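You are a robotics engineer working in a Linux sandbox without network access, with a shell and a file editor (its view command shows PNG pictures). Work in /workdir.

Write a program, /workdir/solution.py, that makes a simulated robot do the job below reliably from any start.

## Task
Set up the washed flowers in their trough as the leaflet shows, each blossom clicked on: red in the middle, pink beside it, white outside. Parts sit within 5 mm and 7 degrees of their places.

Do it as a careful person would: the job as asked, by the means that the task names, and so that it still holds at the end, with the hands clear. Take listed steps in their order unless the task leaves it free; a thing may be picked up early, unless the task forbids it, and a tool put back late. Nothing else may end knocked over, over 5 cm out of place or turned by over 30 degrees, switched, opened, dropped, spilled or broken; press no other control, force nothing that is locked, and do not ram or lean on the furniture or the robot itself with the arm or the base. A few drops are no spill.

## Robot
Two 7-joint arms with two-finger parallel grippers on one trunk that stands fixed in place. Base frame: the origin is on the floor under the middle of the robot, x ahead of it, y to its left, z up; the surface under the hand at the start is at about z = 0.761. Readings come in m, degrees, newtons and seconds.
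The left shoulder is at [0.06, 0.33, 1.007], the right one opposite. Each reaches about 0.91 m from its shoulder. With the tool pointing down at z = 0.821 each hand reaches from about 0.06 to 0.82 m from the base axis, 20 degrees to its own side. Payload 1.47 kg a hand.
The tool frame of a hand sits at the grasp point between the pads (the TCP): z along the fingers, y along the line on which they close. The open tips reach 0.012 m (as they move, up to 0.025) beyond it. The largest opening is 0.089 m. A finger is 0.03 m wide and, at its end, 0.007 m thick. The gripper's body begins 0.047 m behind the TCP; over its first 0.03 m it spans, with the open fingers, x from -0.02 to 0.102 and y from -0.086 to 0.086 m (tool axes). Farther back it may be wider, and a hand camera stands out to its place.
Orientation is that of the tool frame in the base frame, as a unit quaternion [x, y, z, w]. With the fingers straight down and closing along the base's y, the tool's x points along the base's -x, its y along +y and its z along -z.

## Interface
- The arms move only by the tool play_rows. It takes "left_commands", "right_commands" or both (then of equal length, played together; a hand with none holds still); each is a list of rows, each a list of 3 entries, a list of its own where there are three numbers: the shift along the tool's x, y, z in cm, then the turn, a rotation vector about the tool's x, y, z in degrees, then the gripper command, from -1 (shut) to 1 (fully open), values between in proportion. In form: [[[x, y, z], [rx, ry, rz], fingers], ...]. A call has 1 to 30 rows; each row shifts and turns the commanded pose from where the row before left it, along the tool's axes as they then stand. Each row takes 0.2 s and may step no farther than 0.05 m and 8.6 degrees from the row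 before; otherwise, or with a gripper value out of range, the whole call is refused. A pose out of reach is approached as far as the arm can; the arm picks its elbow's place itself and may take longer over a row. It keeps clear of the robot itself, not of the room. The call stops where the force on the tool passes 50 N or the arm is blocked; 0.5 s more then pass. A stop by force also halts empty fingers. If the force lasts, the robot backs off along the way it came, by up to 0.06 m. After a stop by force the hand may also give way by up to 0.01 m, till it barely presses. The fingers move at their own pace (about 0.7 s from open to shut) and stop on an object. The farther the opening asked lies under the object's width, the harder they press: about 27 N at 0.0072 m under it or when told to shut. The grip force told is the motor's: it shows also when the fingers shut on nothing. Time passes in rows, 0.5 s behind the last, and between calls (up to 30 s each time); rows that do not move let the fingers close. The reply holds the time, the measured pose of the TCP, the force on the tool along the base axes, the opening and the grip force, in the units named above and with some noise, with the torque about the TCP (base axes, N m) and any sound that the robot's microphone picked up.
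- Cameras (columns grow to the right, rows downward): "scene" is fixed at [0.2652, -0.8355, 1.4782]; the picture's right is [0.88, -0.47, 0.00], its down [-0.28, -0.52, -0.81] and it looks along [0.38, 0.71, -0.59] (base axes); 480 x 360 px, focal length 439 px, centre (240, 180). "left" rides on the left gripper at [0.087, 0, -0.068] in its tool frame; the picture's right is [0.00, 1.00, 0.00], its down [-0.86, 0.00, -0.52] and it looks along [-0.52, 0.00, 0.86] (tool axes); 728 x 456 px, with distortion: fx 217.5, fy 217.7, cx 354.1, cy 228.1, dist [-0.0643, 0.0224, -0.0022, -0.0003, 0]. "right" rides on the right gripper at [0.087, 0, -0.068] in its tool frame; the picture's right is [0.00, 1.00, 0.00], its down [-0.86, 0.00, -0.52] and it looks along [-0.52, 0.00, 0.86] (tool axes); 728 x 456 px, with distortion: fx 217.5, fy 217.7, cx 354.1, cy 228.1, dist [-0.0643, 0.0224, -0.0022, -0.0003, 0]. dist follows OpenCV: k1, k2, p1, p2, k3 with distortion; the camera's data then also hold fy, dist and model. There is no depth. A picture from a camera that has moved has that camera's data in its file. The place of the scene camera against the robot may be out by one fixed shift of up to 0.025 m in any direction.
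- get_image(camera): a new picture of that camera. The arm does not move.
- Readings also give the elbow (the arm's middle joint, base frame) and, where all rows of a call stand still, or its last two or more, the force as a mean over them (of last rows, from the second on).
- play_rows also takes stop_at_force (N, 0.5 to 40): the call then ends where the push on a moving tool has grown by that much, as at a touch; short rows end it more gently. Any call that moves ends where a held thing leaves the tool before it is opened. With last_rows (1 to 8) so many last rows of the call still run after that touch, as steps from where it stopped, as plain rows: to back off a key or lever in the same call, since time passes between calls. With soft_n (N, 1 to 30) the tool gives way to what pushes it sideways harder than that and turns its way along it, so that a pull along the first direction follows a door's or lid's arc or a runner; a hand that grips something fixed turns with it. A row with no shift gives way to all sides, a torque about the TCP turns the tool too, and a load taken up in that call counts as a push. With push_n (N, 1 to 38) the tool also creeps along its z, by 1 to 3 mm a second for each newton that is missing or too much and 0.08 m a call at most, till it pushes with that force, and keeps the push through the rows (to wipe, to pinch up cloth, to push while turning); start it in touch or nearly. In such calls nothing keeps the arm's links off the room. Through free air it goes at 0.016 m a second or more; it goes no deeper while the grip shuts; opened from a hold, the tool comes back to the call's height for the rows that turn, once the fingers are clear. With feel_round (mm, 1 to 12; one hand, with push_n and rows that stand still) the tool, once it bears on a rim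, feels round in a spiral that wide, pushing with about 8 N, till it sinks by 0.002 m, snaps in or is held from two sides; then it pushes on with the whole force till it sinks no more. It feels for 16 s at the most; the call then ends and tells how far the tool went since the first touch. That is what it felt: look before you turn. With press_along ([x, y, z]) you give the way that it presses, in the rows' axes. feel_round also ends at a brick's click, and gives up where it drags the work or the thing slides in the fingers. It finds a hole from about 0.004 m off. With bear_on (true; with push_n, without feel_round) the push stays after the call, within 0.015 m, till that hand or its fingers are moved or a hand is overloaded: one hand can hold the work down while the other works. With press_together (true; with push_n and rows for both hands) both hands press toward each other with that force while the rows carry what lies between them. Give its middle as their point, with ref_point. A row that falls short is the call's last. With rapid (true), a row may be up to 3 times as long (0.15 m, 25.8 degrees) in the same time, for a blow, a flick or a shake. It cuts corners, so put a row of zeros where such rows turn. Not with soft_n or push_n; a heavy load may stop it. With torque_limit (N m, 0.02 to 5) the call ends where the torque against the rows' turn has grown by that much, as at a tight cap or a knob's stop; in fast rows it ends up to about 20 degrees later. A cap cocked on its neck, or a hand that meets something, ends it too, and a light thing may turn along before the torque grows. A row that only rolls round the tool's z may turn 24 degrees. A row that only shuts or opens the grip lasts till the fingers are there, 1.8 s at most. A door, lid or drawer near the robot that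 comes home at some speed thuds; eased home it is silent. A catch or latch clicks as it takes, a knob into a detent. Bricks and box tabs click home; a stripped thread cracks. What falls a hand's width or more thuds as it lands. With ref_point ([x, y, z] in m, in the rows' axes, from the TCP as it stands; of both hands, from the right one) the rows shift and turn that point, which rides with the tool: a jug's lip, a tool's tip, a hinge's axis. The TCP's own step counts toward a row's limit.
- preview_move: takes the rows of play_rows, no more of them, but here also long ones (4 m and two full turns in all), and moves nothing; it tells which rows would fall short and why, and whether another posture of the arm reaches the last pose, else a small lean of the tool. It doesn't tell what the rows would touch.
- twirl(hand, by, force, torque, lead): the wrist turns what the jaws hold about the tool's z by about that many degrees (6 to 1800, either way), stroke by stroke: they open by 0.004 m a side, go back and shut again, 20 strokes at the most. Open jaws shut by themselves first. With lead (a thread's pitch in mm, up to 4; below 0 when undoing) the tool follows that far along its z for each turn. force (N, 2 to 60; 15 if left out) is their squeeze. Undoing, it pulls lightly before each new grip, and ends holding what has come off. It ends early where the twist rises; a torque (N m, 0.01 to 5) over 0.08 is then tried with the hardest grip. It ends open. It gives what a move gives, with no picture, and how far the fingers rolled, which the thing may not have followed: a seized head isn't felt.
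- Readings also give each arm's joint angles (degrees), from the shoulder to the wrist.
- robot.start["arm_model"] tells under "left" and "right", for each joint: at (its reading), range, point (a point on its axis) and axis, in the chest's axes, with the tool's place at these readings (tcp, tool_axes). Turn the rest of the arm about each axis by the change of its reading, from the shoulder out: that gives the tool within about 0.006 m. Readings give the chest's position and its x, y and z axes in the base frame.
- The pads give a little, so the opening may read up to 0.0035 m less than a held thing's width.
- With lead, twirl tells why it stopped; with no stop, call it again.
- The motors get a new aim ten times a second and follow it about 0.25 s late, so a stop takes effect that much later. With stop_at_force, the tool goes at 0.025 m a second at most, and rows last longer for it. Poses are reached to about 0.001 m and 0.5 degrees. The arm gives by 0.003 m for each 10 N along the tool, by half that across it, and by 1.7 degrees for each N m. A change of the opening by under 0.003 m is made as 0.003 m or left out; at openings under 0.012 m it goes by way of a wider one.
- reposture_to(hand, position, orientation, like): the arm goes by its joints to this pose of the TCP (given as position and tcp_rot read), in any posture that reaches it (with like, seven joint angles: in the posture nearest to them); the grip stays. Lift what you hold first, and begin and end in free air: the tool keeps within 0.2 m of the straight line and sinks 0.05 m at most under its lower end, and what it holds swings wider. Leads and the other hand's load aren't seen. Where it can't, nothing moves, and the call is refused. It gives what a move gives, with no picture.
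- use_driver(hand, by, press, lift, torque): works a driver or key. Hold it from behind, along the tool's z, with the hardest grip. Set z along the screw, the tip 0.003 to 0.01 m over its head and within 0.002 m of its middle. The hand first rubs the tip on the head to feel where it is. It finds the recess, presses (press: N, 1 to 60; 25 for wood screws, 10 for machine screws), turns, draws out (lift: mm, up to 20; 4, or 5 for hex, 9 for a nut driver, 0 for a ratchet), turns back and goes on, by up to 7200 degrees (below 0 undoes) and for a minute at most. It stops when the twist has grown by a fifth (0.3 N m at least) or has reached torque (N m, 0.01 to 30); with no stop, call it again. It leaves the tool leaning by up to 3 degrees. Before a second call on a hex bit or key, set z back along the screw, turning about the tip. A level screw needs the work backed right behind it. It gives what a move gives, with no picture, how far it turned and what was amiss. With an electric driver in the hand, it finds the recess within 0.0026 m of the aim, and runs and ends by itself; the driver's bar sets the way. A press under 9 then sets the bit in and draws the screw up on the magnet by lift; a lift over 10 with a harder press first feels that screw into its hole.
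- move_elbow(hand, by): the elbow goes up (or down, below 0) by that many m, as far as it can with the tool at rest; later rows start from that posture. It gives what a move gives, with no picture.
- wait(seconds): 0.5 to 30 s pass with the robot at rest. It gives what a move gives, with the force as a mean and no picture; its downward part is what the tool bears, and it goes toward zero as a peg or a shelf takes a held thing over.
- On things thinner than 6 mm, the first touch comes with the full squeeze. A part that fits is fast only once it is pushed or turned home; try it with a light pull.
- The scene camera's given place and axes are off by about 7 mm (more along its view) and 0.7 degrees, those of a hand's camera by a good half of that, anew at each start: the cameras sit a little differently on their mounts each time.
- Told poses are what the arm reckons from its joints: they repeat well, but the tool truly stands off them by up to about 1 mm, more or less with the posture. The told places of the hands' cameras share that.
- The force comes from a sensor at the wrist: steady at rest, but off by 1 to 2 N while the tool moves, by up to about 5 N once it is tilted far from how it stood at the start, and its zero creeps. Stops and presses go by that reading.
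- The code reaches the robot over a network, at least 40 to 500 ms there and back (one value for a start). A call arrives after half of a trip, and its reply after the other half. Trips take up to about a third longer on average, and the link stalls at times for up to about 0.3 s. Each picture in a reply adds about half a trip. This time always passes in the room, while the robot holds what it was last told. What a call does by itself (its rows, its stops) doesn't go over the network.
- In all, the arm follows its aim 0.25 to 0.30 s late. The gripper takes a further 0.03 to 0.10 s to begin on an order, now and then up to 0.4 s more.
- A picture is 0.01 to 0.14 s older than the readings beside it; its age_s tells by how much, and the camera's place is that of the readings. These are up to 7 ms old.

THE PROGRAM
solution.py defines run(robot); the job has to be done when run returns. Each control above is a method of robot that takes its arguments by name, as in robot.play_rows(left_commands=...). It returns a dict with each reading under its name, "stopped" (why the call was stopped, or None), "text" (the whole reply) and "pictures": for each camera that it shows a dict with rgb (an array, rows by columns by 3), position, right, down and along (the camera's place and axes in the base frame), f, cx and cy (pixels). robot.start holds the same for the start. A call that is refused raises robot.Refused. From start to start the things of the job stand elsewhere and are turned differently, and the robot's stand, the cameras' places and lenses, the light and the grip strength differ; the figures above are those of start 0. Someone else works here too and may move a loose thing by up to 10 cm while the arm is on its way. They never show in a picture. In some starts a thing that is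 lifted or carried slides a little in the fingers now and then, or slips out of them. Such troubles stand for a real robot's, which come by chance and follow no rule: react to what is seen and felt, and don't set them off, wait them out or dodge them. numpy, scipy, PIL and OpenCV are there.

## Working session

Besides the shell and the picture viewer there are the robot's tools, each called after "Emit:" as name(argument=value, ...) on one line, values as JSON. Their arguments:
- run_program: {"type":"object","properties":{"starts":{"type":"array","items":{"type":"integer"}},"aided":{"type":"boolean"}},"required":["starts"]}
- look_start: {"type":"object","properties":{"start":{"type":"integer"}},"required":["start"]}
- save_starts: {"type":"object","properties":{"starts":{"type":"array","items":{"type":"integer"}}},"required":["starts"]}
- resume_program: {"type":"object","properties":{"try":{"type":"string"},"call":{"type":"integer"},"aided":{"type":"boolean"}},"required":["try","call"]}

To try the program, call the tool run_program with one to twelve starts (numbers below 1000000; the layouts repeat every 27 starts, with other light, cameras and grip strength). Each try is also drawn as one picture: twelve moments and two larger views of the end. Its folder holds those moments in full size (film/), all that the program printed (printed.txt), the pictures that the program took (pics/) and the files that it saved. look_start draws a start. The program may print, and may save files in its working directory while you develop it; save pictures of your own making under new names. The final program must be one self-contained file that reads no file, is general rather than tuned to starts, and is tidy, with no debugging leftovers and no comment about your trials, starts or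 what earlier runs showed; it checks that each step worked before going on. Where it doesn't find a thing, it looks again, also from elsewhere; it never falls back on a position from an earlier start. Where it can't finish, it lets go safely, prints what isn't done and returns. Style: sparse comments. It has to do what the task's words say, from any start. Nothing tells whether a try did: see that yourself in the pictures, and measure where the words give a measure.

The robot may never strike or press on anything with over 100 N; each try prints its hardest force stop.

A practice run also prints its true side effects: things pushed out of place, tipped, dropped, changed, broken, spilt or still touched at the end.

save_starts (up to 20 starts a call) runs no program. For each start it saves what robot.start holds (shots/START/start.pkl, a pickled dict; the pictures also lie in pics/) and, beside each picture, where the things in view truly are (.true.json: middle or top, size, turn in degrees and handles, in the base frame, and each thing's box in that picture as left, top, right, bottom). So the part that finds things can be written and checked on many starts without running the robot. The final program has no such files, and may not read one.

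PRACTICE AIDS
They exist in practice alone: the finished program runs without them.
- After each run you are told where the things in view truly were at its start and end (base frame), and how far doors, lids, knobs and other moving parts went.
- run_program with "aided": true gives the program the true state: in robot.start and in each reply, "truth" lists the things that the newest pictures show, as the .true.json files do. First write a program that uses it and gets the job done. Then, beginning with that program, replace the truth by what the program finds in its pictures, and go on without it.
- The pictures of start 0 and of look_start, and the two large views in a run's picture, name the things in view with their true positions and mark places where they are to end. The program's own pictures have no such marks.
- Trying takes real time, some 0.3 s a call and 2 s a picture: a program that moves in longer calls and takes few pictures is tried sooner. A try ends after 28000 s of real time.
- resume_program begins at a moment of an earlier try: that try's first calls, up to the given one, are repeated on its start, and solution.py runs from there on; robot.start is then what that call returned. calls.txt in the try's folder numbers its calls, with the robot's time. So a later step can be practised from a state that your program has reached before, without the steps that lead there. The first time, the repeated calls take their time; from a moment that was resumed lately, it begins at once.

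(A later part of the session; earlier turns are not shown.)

```bash
cd /workdir; cat > tr.py <<'E'
import json,glob
def truth(s):
    out={}
    for f in glob.glob(f'/workdir/shots/{s}/pics/*.true.json'):
        for t in json.load(open(f))['things']:
            out[(t['name'],tuple(t['centre']))]=t
    return sorted(out.values(),key=lambda t:t['name'])
E
python3 - <<'E'
from tr import *
import pickle
for s in range(29):
    T=truth(s)
    d=pickle.load(open(f'shots/{s}/start.pkl','rb'))
    print(s,'L',d['left_position'],'R',d['right_position'],end=' | ')
    for t in T:
        if t['name'] in('flower trough','stem holder'): print(t['name'][-6:],t['centre'],t['yaw'],t['tilt'],end=' ')
    print([t['tilt'] for t in T if 'leafy' in t['name']],[(t['tilt']) for t in T if 'blos' in t['name']], set(tuple(t['size']) for t in T if 'leafy' in t['name'])if s<2 else '')
E
```

```text
0 L [0.3874, 0.0581, 1.0921] R [0.4571, -0.2682, 1.018] | trough [0.573, -0.022, 0.791] -88.0 0 holder [0.45, -0.111, 0.807] -71.0 0 [72, 84, 84, 86, 78] [0, 0, 0, 0, 0] {(0.042, 0.036, 0.16)}
1 L [0.4795, 0.3674, 1.0356] R [0.4476, -0.1175, 1.0262] | trough [0.556, 0.135, 0.789] -83.0 0 holder [0.44, 0.22, 0.805] 121.0 0 [83, 82, 84, 83, 91] [0, 0, 0, 0, 0] {(0.042, 0.036, 0.16)}
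2 L [0.449, 0.1122, 1.0286] R [0.3348, -0.2032, 1.1214] | trough [0.595, -0.012, 0.793] -88.0 0 holder [0.436, -0.087, 0.809] -74.0 0 [84, 84, 84, 84, 84] [0, 0, 0, 0, 0] 
3 L [0.4911, 0.0795, 1.0167] R [0.4312, -0.245, 1.0693] | trough [0.616, -0.007, 0.787] -91.0 0 holder [0.517, -0.022, 0.803] -116.0 0 [102, 84, 80, 83, 84] [0, 0, 0, 0, 0] 
4 L [0.4439, 0.1301, 1.0331] R [0.3015, -0.6497, 1.1159] | trough [0.701, -0.006, 0.8] -89.0 0 holder [0.591, -0.007, 0.816] -90.0 0 [84, 84, 89, 87, 84] [0, 0, 0, 0, 0] 
5 L [0.3433, 0.1885, 1.1309] R [0.4218, -0.191, 1.0419] | trough [0.636, 0.089, 0.798] -84.0 0 holder [0.528, 0.168, 0.813] 98.0 0 [84, 84, 87, 84, 80] [0, 0, 0, 0, 0] 
6 L [0.4092, 0.2159, 1.0345] R [0.3655, -0.1386, 1.0845] | trough [0.64, 0.06, 0.79] -93.0 0 holder [0.497, 0.059, 0.805] 86.0 0 [84, 84, 82, 97, 84] [0, 0, 0, 0, 0] 
7 L [0.419, 0.1964, 1.1057] R [0.4483, -0.1137, 1.0481] | trough [0.55, 0.078, 0.782] -89.0 0 holder [0.446, 0.214, 0.798] 7.0 0 [84, 87, 83, 83, 84] [0, 0, 0, 0, 0] 
8 L [0.4101, 0.2158, 1.0334] R [0.4322, -0.1658, 1.0573] | trough [0.62, 0.058, 0.789] -92.0 0 holder [0.538, 0.002, 0.805] 96.0 0 [82, 76, 84, 84, 85] [0, 0, 0, 0, 0] 
9 L [0.4581, 0.0633, 1.0014] R [0.3442, -0.1867, 1.121] | trough [0.583, -0.038, 0.796] -84.0 0 holder [0.443, 0.064, 0.812] -89.0 0 [81, 84, 80, 80, 84] [0, 0, 0, 0, 0] 
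10 L [0.3993, 0.5424, 1.0461] R [0.4016, -0.2289, 1.0905] | trough [0.703, -0.083, 0.795] -92.0 0 holder [0.593, -0.079, 0.811] -92.0 0 [81, 80, 84, 80, 84] [0, 0, 0, 0, 0] 
11 L [0.4651, 0.1843, 1.0729] R [0.4039, -0.2252, 1.055] | trough [0.704, 0.062, 0.782] -84.0 0 holder [0.601, -0.017, 0.797] 133.0 0 [87, 84, 80, 80, 84] [0, 0, 0, 0, 0] 
12 L [0.3819, 0.0852, 1.0885] R [0.3792, -0.2651, 1.0836] | trough [0.634, 0.026, 0.795] -96.0 0 holder [0.458, -0.078, 0.81] 92.0 0 [87, 83, 84, 84, 84] [0, 0, 0, 0, 0] 
13 L [0.391, 0.2473, 1.11] R [0.3711, -0.1247, 1.1212] | trough [0.577, 0.133, 0.797] -85.0 0 holder [0.472, 0.041, 0.812] 123.0 0 [84, 84, 84, 84, 84] [0, 0, 0, 0, 0] 
14 L [0.4146, 0.2046, 1.0842] R [0.3648, -0.1436, 1.1239] | trough [0.686, 0.073, 0.795] -88.0 0 holder [0.54, 0.068, 0.81] -91.0 0 [84, 85, 94, 87, 84] [0, 0, 0, 0, 0] 
15 L [0.5131, 0.5771, 1.004] R [0.3475, -0.3055, 1.1241] | holder [0.602, -0.111, 0.814] -93.0 0 [86, 84, 84, 104, 82] [0, 0, 0, 0, 0] 
16 L [0.4619, 0.0415, 0.9926] R [0.2878, -0.659, 1.0974] | trough [0.687, -0.103, 0.787] -90.0 0 holder [0.577, -0.044, 0.802] 52.0 0 [80, 84, 84, 84, 106] [0, 0, 0, 0, 0] 
17 L [0.4604, 0.0438, 0.9888] R [0.3626, -0.288, 1.0989] | trough [0.557, -0.032, 0.783] -90.0 0 holder [0.447, -0.032, 0.798] -90.0 0 [84, 84, 84, 84, 83] [0, 0, 0, 0, 0] 
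18 L [0.3718, 0.1226, 1.1008] R [0.4104, -0.2133, 1.0361] | trough [0.704, 0.006, 0.799] -84.0 0 holder [0.633, 0.005, 0.815] -89.0 0 [84, 87, 86, 88, 84] [0, 0, 0, 0, 0] 
19 L [0.4316, 0.1672, 1.0356] R [0.331, -0.208, 1.1299] | trough [0.674, 0.003, 0.796] -83.0 0 holder [0.518, 0.086, 0.811] -54.0 0 [84, 80, 80, 84, 83] [0, 0, 0, 0, 0] 
20 L [0.4623, 0.0289, 1.1101] R [0.4155, -0.335, 1.0483] | trough [0.584, -0.046, 0.784] -89.0 0 holder [0.408, -0.216, 0.799] 90.0 0 [84, 84, 85, 84, 84] [0, 0, 0, 0, 0] 
21 L [0.3515, 0.1726, 1.1181] R [0.4365, -0.154, 1.0682] | trough [0.586, -0.005, 0.793] -95.0 0 holder [0.443, 0.205, 0.809] 78.0 0 [87, 84, 84, 84, 84] [0, 0, 0, 0, 0] 
22 L [0.3722, 0.1215, 1.0814] R [0.4069, -0.3115, 1.0556] | trough [0.645, -0.015, 0.794] -86.0 0 holder [0.496, -0.05, 0.809] 103.0 0 [84, 78, 82, 84, 80] [0, 0, 0, 0, 0] 
23 L [0.366, 0.1391, 1.1179] R [0.3869, -0.2534, 1.1224] | trough [0.58, 0.037, 0.799] -87.0 0 holder [0.467, -0.033, 0.814] -115.0 0 [86, 84, 84, 85, 84] [0, 0, 53, 0, 0] 
24 L [0.4374, 0.1505, 1.0283] R [0.3581, -0.1597, 1.103] | trough [0.621, 0.057, 0.786] -86.0 0 holder [0.481, 0.083, 0.802] -55.0 0 [84, 106, 87, 75, 85] [0, 0, 0, 0, 0] 
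25 L [0.3894, 0.0373, 1.0909] R [0.3624, -0.2889, 1.1253] | trough [0.561, -0.017, 0.794] -86.0 0 holder [0.41, 0.015, 0.81] 85.0 0 [83, 84, 84, 81, 84] [0, 0, 0, 0, 0] 
26 L [0.461, 0.041, 1.0032] R [0.4423, -0.2997, 1.0367] | trough [0.589, -0.063, 0.797] -87.0 0 holder [0.45, -0.1, 0.813] -107.0 0 [83, 84, 80, 0, 77] [0, 0, 0, 0, 0] 
27 L [0.3748, 0.1127, 1.0769] R [0.3371, -0.1993, 1.1171] | trough [0.573, -0.022, 0.799] -88.0 0 holder [0.45, -0.111, 0.815] -71.0 0 [72, 84, 84, 86, 78] [0, 0, 0, 0, 0] 
28 L [0.4528, 0.2835, 1.0222] R [0.3886, -0.046, 1.0515] | trough [0.556, 0.135, 0.785] -83.0 0 holder [0.44, 0.22, 0.801] 121.0 0 [83, 82, 84, 83, 91] [0, 0, 0, 0, 0] 
```

```bash
cd /workdir; cat > ortho0.py <<'E'
import cv2,numpy as np,pickle
from tr import *
def proj(c,P):
    d=P-np.array(c['position']);x=d@c['right'];y=d@c['down'];z=d@c['along']
    x=x/z;y=y/z
    if 'dist' in c:
        k1,k2,p1,p2,k3=c['dist'];r=x*x+y*y;g=1+k1*r+k2*r*r+k3*r**3
        x,y=x*g+2*p1*x*y+p2*(r+2*x*x),y*g+p1*(r+2*y*y)+2*p2*x*y
    return np.stack([c['f']*x+c['cx'],c.get('fy',c['f'])*y+c['cy']],-1)
ims=[]
for s in range(27):
    d=pickle.load(open(f'shots/{s}/start.pkl','rb'))
    b=[t for t in truth(s) if t['name']=='flower board'][0]
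    c=np.array(b['centre']);z=b['foot_top_z'][0]+.015
    u,v=np.meshgrid(np.arange(-330,330)*.0015,np.arange(-130,130)*.0015)
    P=np.stack([c[0]-v,c[1]-u,z+0*u],-1)
    uv=proj(d['pictures']['left'],P).astype(np.float32)
    im=cv2.remap(d['pictures']['left']['rgb'][...,::-1].copy(),uv[...,0],uv[...,1],cv2.INTER_CUBIC)
    cv2.putText(im,str(s),(5,25),0,1,(0,255,255),2);ims.append(im)
    print(s,b['centre'],b['yaw'],b['foot_top_z'],[ (k,round(v['f']),v['cx'],v['cy'],v.get('dist'),v['rgb'].shape) for k,v in d['pictures'].items() if k=='left'])
cv2.imwrite('v/a.png',np.vstack([np.hstack(ims[i:i+3]) for i in range(12,27,3)]))
E
python3 ortho0.py
```

```text
0 [0.513, -0.024, 0.78] -88.0 [0.761, 0.799] [('left', 218, 354.1, 228.1, array([-0.0643,  0.0224, -0.0022, -0.0003,  0.    ]), (456, 728, 3))]
1 [0.496, 0.128, 0.778] -83.0 [0.759, 0.797] [('left', 218, 354.1, 228.1, array([-0.0643,  0.0224, -0.0022, -0.0003,  0.    ]), (456, 728, 3))]
2 [0.535, -0.014, 0.782] -88.0 [0.763, 0.801] [('left', 218, 354.1, 228.1, array([-0.0643,  0.0224, -0.0022, -0.0003,  0.    ]), (456, 728, 3))]
3 [0.556, -0.005, 0.776] -91.0 [0.757, 0.795] [('left', 218, 354.1, 228.1, array([-0.0643,  0.0224, -0.0022, -0.0003,  0.    ]), (456, 728, 3))]
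4 [0.641, -0.006, 0.789] -89.0 [0.77, 0.808] [('left', 218, 354.1, 228.1, array([-0.0643,  0.0224, -0.0022, -0.0003,  0.    ]), (456, 728, 3))]
5 [0.576, 0.083, 0.786] -84.0 [0.767, 0.805] [('left', 218, 354.1, 228.1, array([-0.0643,  0.0224, -0.0022, -0.0003,  0.    ]), (456, 728, 3))]
6 [0.58, 0.062, 0.778] -93.0 [0.759, 0.797] [('left', 218, 354.1, 228.1, array([-0.0643,  0.0224, -0.0022, -0.0003,  0.    ]), (456, 728, 3))]
7 [0.49, 0.076, 0.771] -89.0 [0.752, 0.79] [('left', 218, 354.1, 228.1, array([-0.0643,  0.0224, -0.0022, -0.0003,  0.    ]), (456, 728, 3))]
8 [0.56, 0.06, 0.778] -92.0 [0.759, 0.797] [('left', 218, 354.1, 228.1, array([-0.0643,  0.0224, -0.0022, -0.0003,  0.    ]), (456, 728, 3))]
9 [0.523, -0.044, 0.785] -84.0 [0.766, 0.804] [('left', 218, 354.1, 228.1, array([-0.0643,  0.0224, -0.0022, -0.0003,  0.    ]), (456, 728, 3))]
10 [0.643, -0.081, 0.784] -92.0 [0.765, 0.803] [('left', 218, 354.1, 228.1, array([-0.0643,  0.0224, -0.0022, -0.0003,  0.    ]), (456, 728, 3))]
11 [0.645, 0.056, 0.77] -84.0 [0.751, 0.789] [('left', 218, 354.1, 228.1, array([-0.0643,  0.0224, -0.0022, -0.0003,  0.    ]), (456, 728, 3))]
12 [0.574, 0.033, 0.783] -96.0 [0.764, 0.802] [('left', 218, 354.1, 228.1, array([-0.0643,  0.0224, -0.0022, -0.0003,  0.    ]), (456, 728, 3))]
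13 [0.517, 0.128, 0.785] -85.0 [0.766, 0.804] [('left', 218, 354.1, 228.1, array([-0.0643,  0.0224, -0.0022, -0.0003,  0.    ]), (456, 728, 3))]
14 [0.626, 0.071, 0.783] -88.0 [0.764, 0.802] [('left', 218, 354.1, 228.1, array([-0.0643,  0.0224, -0.0022, -0.0003,  0.    ]), (456, 728, 3))]Traceback (most recent call last):
  File "/workdir/ortho0.py", line 13, in <module>
    b=[t for t in truth(s) if t['name']=='flower board'][0]
      ~~~~~~~~~~~~~~~~~~~~~~~~~~~~~~~~~~~~~~~~~~~~~~~~~~^^^
IndexError: list index out of range
```

View /workdir/v/a.png

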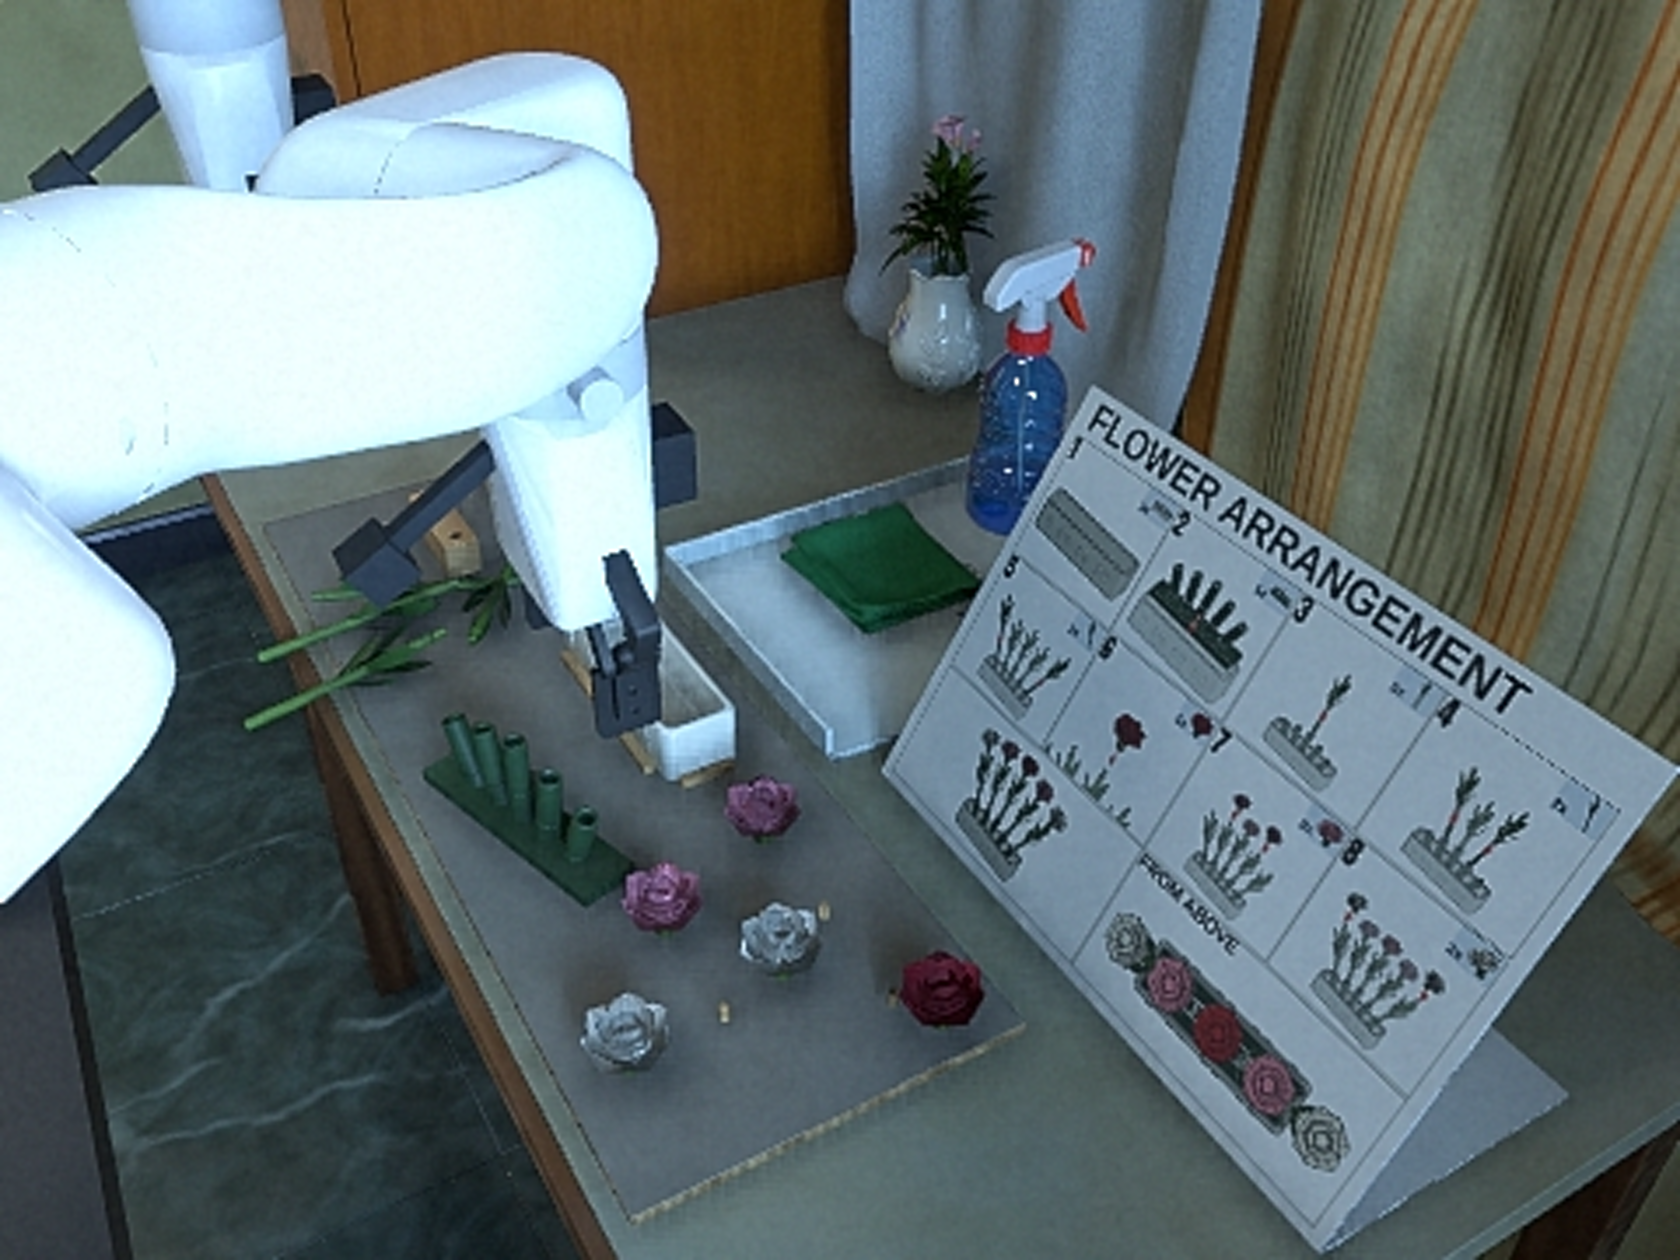

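```bash
cd /workdir; cat > solution.py <<'E'
import numpy as np, pickle
from scipy.spatial.transform import Rotation as Rot
DOWN=np.diag([-1.,1,-1])
def rz(a): return Rot.from_euler('z',a,degrees=True).as_matrix()
def ry(a): return Rot.from_euler('y',a,degrees=True).as_matrix()
def rx(a): return Rot.from_euler('x',a,degrees=True).as_matrix()
def run(robot):
    S={'r':robot.start}; grip={'left':1,'right':1}
    def pose(h): return np.array(S['r'][h+'_position']),Rot.from_quat(S['r'][h+'_tcp_rot']).as_matrix()
    def go(h,p,R):
        p0,R0=pose(h); rv=Rot.from_matrix(R0.T@R).as_rotvec()
        n=int(max(1,np.ceil(np.linalg.norm(p-p0)/.04),np.ceil(np.degrees(np.linalg.norm(rv))/8)))
        rows=[]
        for i in range(n):
            Ri=R0@Rot.from_rotvec(rv*i/n).as_matrix()
            rows.append([(Ri.T@(p-p0)/n*100).tolist(),np.degrees(rv/n).tolist(),grip[h]])
        S['r']=robot.play_rows(**{h+'_commands':rows})
        p1,R1=pose(h)
        print(h,n,S['r']['clock'],S['r']['stopped'],np.round((p1-p)*1000,1),np.round(np.degrees(Rot.from_matrix(R1.T@R).as_rotvec()),2),S['r'][h+'_joint angles'],list(S['r'].get('pictures',{})))
    def look(h):
        r=robot.get_image(camera=h)
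    def view(h,t,R,d):
        cam=np.array([.087,0,-.068]);al=np.array([-.4,0,.917])
        go(h,np.array(t)-R@(cam+al*d),R);look(h)
    go('left',np.array([.56,.17,.98]),DOWN);look('left')
    print(S['r']['text'])
    print(robot.get_image(camera='left').keys())
    print(robot.preview_move(left_commands=[[[0,0,0],[0,90,0],1],[[0,0,0],[0,-180,0],1],[[-50,0,0],[0,0,0],1]]))
    view('left',[.42,.12,.78],DOWN,.16)
    view('left',[.56,.2,.78],DOWN,.17)
    view('left',[.573,-.022,.8],DOWN,.17)
    go('left',np.array([.45,.3,1.05]),DOWN)
    go('right',np.array([.56,-.2,.98]),DOWN);look('right')
    view('right',[.45,-.111,.83],DOWN,.15)
    view('right',[.45,-.111,.83],DOWN@ry(25),.17)
    view('right',[.45,-.111,.81],rz(19)@DOWN@ry(-45),.2)
    go('right',np.array([.38,-.32,.92]),DOWN@ry(-45))
    view('right',[.438,-.32,.79],DOWN@ry(-45),.17)
    go('right',np.array([.42,-.32,.9]),DOWN)
    view('right',[.438,-.32,.8],DOWN,.12)
    go('right',np.array([.52,-.37,1.0]),DOWN@ry(-45))
    view('right',[.78,-.37,.88],DOWN@ry(-45),.22)
    for g in (0,-.5,-.8,-1):
        S['r']=robot.play_rows(right_commands=[[[0,0,0],[0,0,0],g]]);print(g,S['r']['right_width'],S['r']['clock']);look('right')
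    look('scene')
E
```

```text
(no output)
```

Emit:
run_program(starts=[0], aided=true)

```text
start 0: the program ran to its end; ended at 42 s after 37 calls; force stops 0; side effects: none; picture: runs/003_start0/film.png
truly, at the start (base frame, m): stem holder middle [0.45, -0.111, 0.807], turned -71.0 degrees; leafy stem middle [0.385, 0.097, 0.774], turned 71.0 degrees; leafy stem middle [0.612, 0.154, 0.781], turned 165.0 degrees; leafy stem middle [0.461, 0.175, 0.781], turned -101.0 degrees; leafy stem middle [0.518, 0.145, 0.783], turned -39.0 degrees; leafy stem middle [0.411, 0.158, 0.779], turned 81.0 degrees; white blossom middle [0.544, -0.299, 0.788], turned 163.0 degrees; pink blossom middle [0.496, -0.235, 0.788], turned -88.0 degrees; red blossom middle [0.608, -0.375, 0.788], turned 33.0 degrees; pink blossom middle [0.584, -0.192, 0.788], turned -88.0 degrees; white blossom middle [0.438, -0.32, 0.788], turned -145.0 degrees; flower board middle [0.513, -0.024, 0.78], turned -88.0 degrees; flower trough middle [0.573, -0.022, 0.791], turned -88.0 degrees; flower leaflet middle [0.791, -0.374, 0.893], turned -88.0 degrees
truly, at the end (base frame, m): stem holder middle [0.45, -0.111, 0.807], turned -71.0 degrees; leafy stem middle [0.385, 0.097, 0.774], turned 71.0 degrees; leafy stem middle [0.612, 0.154, 0.781], turned 165.0 degrees; leafy stem middle [0.461, 0.175, 0.781], turned -101.0 degrees; leafy stem middle [0.518, 0.145, 0.783], turned -39.0 degrees; leafy stem middle [0.411, 0.158, 0.779], turned 81.0 degrees; white blossom middle [0.544, -0.299, 0.788], turned 163.0 degrees; pink blossom middle [0.496, -0.235, 0.788], turned -88.0 degrees; red blossom middle [0.608, -0.375, 0.788], turned 33.0 degrees; pink blossom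 middle [0.584, -0.192, 0.788], turned -88.0 degrees; white blossom middle [0.438, -0.32, 0.788], turned -145.0 degrees; flower leaflet middle [0.791, -0.374, 0.893], turned -88.0 degrees; flower trough middle [0.573, -0.022, 0.791], turned -88.0 degrees; flower board middle [0.513, -0.024, 0.78], turned -88.0 degrees
0.046, 0.046, 0.038], 'yaw': -145.0, 'tilt': 0, 'foot_top_z': [0.769, 0.807]}, {'name': 'flower board', 'centre': [0.513, -0.024, 0.78], 'size': [0.76, 0.25, 0.038], 'yaw': -88.0, 'tilt': 0, 'foot_top_z': [0.761, 0.799]}, {'name': 'flower trough', 'centre': [0.573, -0.022, 0.791], 'size': [0.186, 0.056, 0.045], 'yaw': -88.0, 'tilt': 0, 'foot_top_z': [0.769, 0.814]}, {'name': 'microfibre cloth', 'centre': [0.804, 0.035, 0.775], 'corners': [[0.861, -0.024, 0.768], [0.859, 0.099, 0.778], [0.746, 0.097, 0.769], [0.749, -0.03, 0.786]], 'top_z': 0.791, 'own_corners': [[0.746, 0.097, 0.769], [0.743, 0.087, 0.775], [0.735, 0.085, 0.78], [0.751, 0.097, 0.786]], 'lies_open': 0.28}, {'name': 'flower leaflet', 'centre': [0.791, -0.374, 0.893], 'size': [0.42, 0.193, 0.265], 'yaw': -88.0, 'tilt': 0, 'foot_top_z': [0.761, 1.026]}, {'name': 'tray', 'centre': [0.841, 0.003, 0.773], 'size': [0.274, 0.367, 0.025], 'yaw': -88.0, 'tilt': 0, 'foot_top_z': [0.761, 0.786]}], 'pictures': {}}
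left 5 5.9 None [ 0.3  0.3 -0.5] [0.   0.   0.11] [31.0, 2.8, -2.4, 133.1, 0.2, 44.1, -151.4] []
left 4 8.6 None [-0.7 -0.3  0.5] [0. 0. 0.] [20.4, 18.6, -6.9, 110.2, 2.8, 51.4, -167.8] []
left 6 10.8 None [ 0.3  0.8 -0.3] [0.11 0.   0.23] [35.0, 37.2, -2.2, 77.8, 1.4, 65.1, -147.1] []
left 10 14.6 None [ 2.4 -0.1 -0.7] [-0.11  0.11 -0.34] [20.8, -17.3, -14.2, 120.5, -4.2, 76.2, -172.1] []
right 4 16.1 None [ 0.7 -0.1  0.9] [-0.11 -0.34  0.  ] [127.8, -33.2, -97.3, 102.0, -33.9, 76.3, -141.6] []
right 4 18.1 None [ 0.2  0.7 -0.6] [0.23 0.23 0.11] [130.9, -30.2, -95.6, 121.2, -35.0, 60.4, -126.7] []
right 4 20.1 None [ 0.2 -0.1 -0.4] [-0.09  0.04 -0.14] [154.5, -48.2, -112.3, 88.8, -27.5, 91.6, -133.8] []
right 10 23.1 None [-0.1 -0.1  0.1] [0.2  0.24 0.01] [70.8, -38.8, -47.2, 166.8, -107.8, 28.2, -82.9] []
right 5 26.0 None [-0.5  0.   0.1] [-0.06  0.03  0.15] [28.2, -68.3, -50.9, 180.3, -89.5, 32.9, -125.4] []
right 2 27.1 None [0.5 0.8 0.1] [-0.13  0.03 -0.32] [40.9, -55.7, -68.0, 176.0, -121.3, 30.8, -100.4] []
right 6 30.1 None [-0.7 -0.8  0. ] [-0.11  0.23  0.  ] [70.6, -38.7, -64.1, 142.9, -39.4, 62.7, -146.9] []
right 3 31.8 None [-0.5 -0.1 -0.5] [-0.11 -0.34  0.  ] [96.0, -28.2, -92.9, 135.6, -38.2, 50.1, -150.3] []
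right 6 34.0 None [ 0.  -0.4  0.4] [ 0.11 -0.08 -0.04] [47.2, -39.5, -57.3, 149.1, -73.8, 21.1, -133.1] []
right 5 35.7 None [0.8 0.9 0.9] [ 0.26 -0.23  0.02] [109.6, -27.3, -113.4, 118.0, -70.9, 13.7, -131.8] []
0 0.0443 37.4
-0.5 0.0224 38.8
-0.8 0.0089 40.2
-1 0.0 41.7
```

```bash
cd /workdir/runs/003_start0; ls . pics; cut -c1-900 printed.txt | head -40; cat calls.txt | head; cd pics; python3 - <<'E'
import cv2,glob,numpy as np
f=[x for x in sorted(glob.glob('*.png')) if 'scene' not in x and not x.startswith('000')]
print(f)
ims=[cv2.resize(cv2.imread(x),None,fx=1.4,fy=1.4,interpolation=cv2.INTER_CUBIC) for x in f]
cv2.imwrite('/workdir/v/a.png',np.vstack([np.hstack(ims[i:i+2]) for i in range(0,6,2)]))
cv2.imwrite('/workdir/v/b.png',np.vstack([np.hstack(ims[i:i+2]) for i in (6,8,13)]))
E
```

```text
.:
calls.txt
film
film.png
pics
printed.txt
solution.py

pics:
000_left.json
000_left.png
000_right.json
000_right.png
000_scene.json
000_scene.png
002_left.json
002_left.png
003_left.json
003_left.png
007_left.json
007_left.png
009_left.json
009_left.png
011_left.json
011_left.png
016_right.json
016_right.png
018_right.json
018_right.png
020_right.json
020_right.png
023_right.json
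023_right.png
026_right.json
026_right.png
030_right.json
030_right.png
034_right.json
034_right.png
036_right.json
036_right.png
038_right.json
038_right.png
040_right.json
040_right.png
043_right.json
043_right.png
044_scene.json
044_scene.png
left 6 2.6 None [0. 0. 0.] [0. 0. 0.] [25.3, 10.1, -8.2, 102.5, 1.6, 67.5, -163.3] []
clock: 2.6
left_position: [0.56, 0.17, 0.98]
left_tcp_rot: [0.0, 1.0, 0.0, 0.0]
left_contact_force: [0.2, 0.1, 0.0]
left_ft_torque: [-0.01, 0.04, 0.0]
left_width: 0.0888
left_finger_force: 0.0
left_joint angles: [25.3, 10.1, -8.2, 102.5, 1.6, 67.5, -163.3]
left_elbow: [0.156, 0.2931, 1.2861]
right_position: [0.4571, -0.2682, 1.0181]
right_tcp_rot: [0.0, 1.0, -0.001, 0.0]
right_contact_force: [-0.1, 0.1, 0.1]
right_ft_torque: [-0.01, -0.01, 0.0]
right_width: 0.0888
right_finger_force: 0.1
right_joint angles: [88.2, -40.2, -61.2, 121.3, -34.8, 82.5, -140.9]
right_elbow: [0.101, -0.501, 1.2469]
left joints allow a turn about the tool's z of: [10.0, -340.0]
chest position: [0.0002, -0.0, 1.007]
chest axes: [[1.0, 0.0, 0.0], [0.0, 1.0, 0.0], [0.0, 0.0, 1.0]]
dict_keys(['stopped', 'text', 'taken', 'truth', 'pictures'])
{'stopped': None, 'text': 'left hand would fall short: row 1, 2 (row 1: the arm is stretched; short by 0.001 m and 51.0 degrees; another posture of the arm reaches the last pose)', 'left hand would fall short': 'row 1, 2 (row 1: the arm is stretched; short by 0.001 m and 51.0 degrees; another posture of the arm reaches the last pose)', 'truth': [{'name': 'stem holder', 'centre': [0.45, -0.111, 0.807], 'size': [0.172, 0.042, 0.076], 'yaw': -71.0, 'tilt': 0, 'foot_top_z': [0.769, 0.845]}, {'name': 'leafy stem', 'centre': [0.385, 0.097, 0.774], 'size': [0.042, 0.036, 0.16], 'yaw': 71.0, 'tilt': 72, 'foot_top_z': [0.724, 0.824]}, {'name': 'leafy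 stem', 'centre': [0.612, 0.154, 0.781], 'size': [0.042, 0.036, 0.16], 'yaw': 165.0, 'tilt': 84, 'foot_top_z': [0.752, 0.811]}, {'name': 'leafy stem', 'centre': [0.461, 0.175, 0.781], 'size': [0.042, 0.036, 0.16], 'yaw': -101.0, 'tilt': 84, 'foot_top_
left 5 5.9 None [ 0.3  0.3 -0.5] [0.   0.   0.11] [31.0, 2.8, -2.4, 133.1, 0.2, 44.1, -151.4] []
left 4 8.6 None [-0.7 -0.3  0.5] [0. 0. 0.] [20.4, 18.6, -6.9, 110.2, 2.8, 51.4, -167.8] []
left 6 10.8 None [ 0.3  0.8 -0.3] [0.11 0.   0.23] [35.0, 37.2, -2.2, 77.8, 1.4, 65.1, -147.1] []
left 10 14.6 None [ 2.4 -0.1 -0.7] [-0.11  0.11 -0.34] [20.8, -17.3, -14.2, 120.5, -4.2, 76.2, -172.1] []
right 4 16.1 None [ 0.7 -0.1  0.9] [-0.11 -0.34  0.  ] [127.8, -33.2, -97.3, 102.0, -33.9, 76.3, -141.6] []
right 4 18.1 None [ 0.2  0.7 -0.6] [0.23 0.23 0.11] [130.9, -30.2, -95.6, 121.2, -35.0, 60.4, -126.7] []
right 4 20.1 None [ 0.2 -0.1 -0.4] [-0.09  0.04 -0.14] [154.5, -48.2, -112.3, 88.8, -27.5, 91.6, -133.8] []
right 10 23.1 None [-0.1 -0.1  0.1] [0.2  0.24 0.01] [70.8, -38.8, -47.2, 166.8, -107.8, 28.2, -82.9] []
right 5 26.0 None [-0.5  0.   0.1] [-0.06  0.03  0.15] [28.2, -68.3, -50.9, 180.3, -89.5, 32.9, -125.4] []
right 2 27.1 None [0.5 0.8 0.1] [-0.13  0.03 -0.32] [40.9, -55.7, -68.0, 176.0, -121.3, 30.8, -100.4] []
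right 6 30.1 None [-0.7 -0.8  0. ] [-0.11  0.23  0.  ] [70.6, -38.7, -64.1, 142.9, -39.4, 62.7, -146.9] []
right 3 31.8 None [-0.5 -0.1 -0.5] [-0.11 -0.34  0.  ] [96.0, -28.2, -92.9, 135.6, -38.2, 50.1, -150.3] []
right 6 34.0 None [ 0.  -0.4  0.4] [ 0.11 -0.08 -0.04] [47.2, -39.5, -57.3, 149.1, -73.8, 21.1, -133.1] []
right 5 35.7 None [0.8 0.9 0.9] [ 0.26 -0.23  0.02] [109.6, -27.3, -113.4, 118.0, -70.9, 13.7, -131.8] []
0 0.0443 37.4
-0.5 0.0224 38.8
-0.8 0.0089 40.2
1 2.6 s play_rows
2 2.8 s get_image
3 3.1 s get_image
4 3.4 s preview_move
5 5.9 s play_rows
6 6.1 s get_image
7 8.6 s play_rows
8 8.8 s get_image
9 10.8 s play_rows
10 11.0 s get_image
['002_left.png', '003_left.png', '007_left.png', '009_left.png', '011_left.png', '016_right.png', '018_right.png', '020_right.png', '023_right.png', '026_right.png', '030_right.png', '034_right.png', '036_right.png', '038_right.png', '040_right.png', '043_right.png']
```

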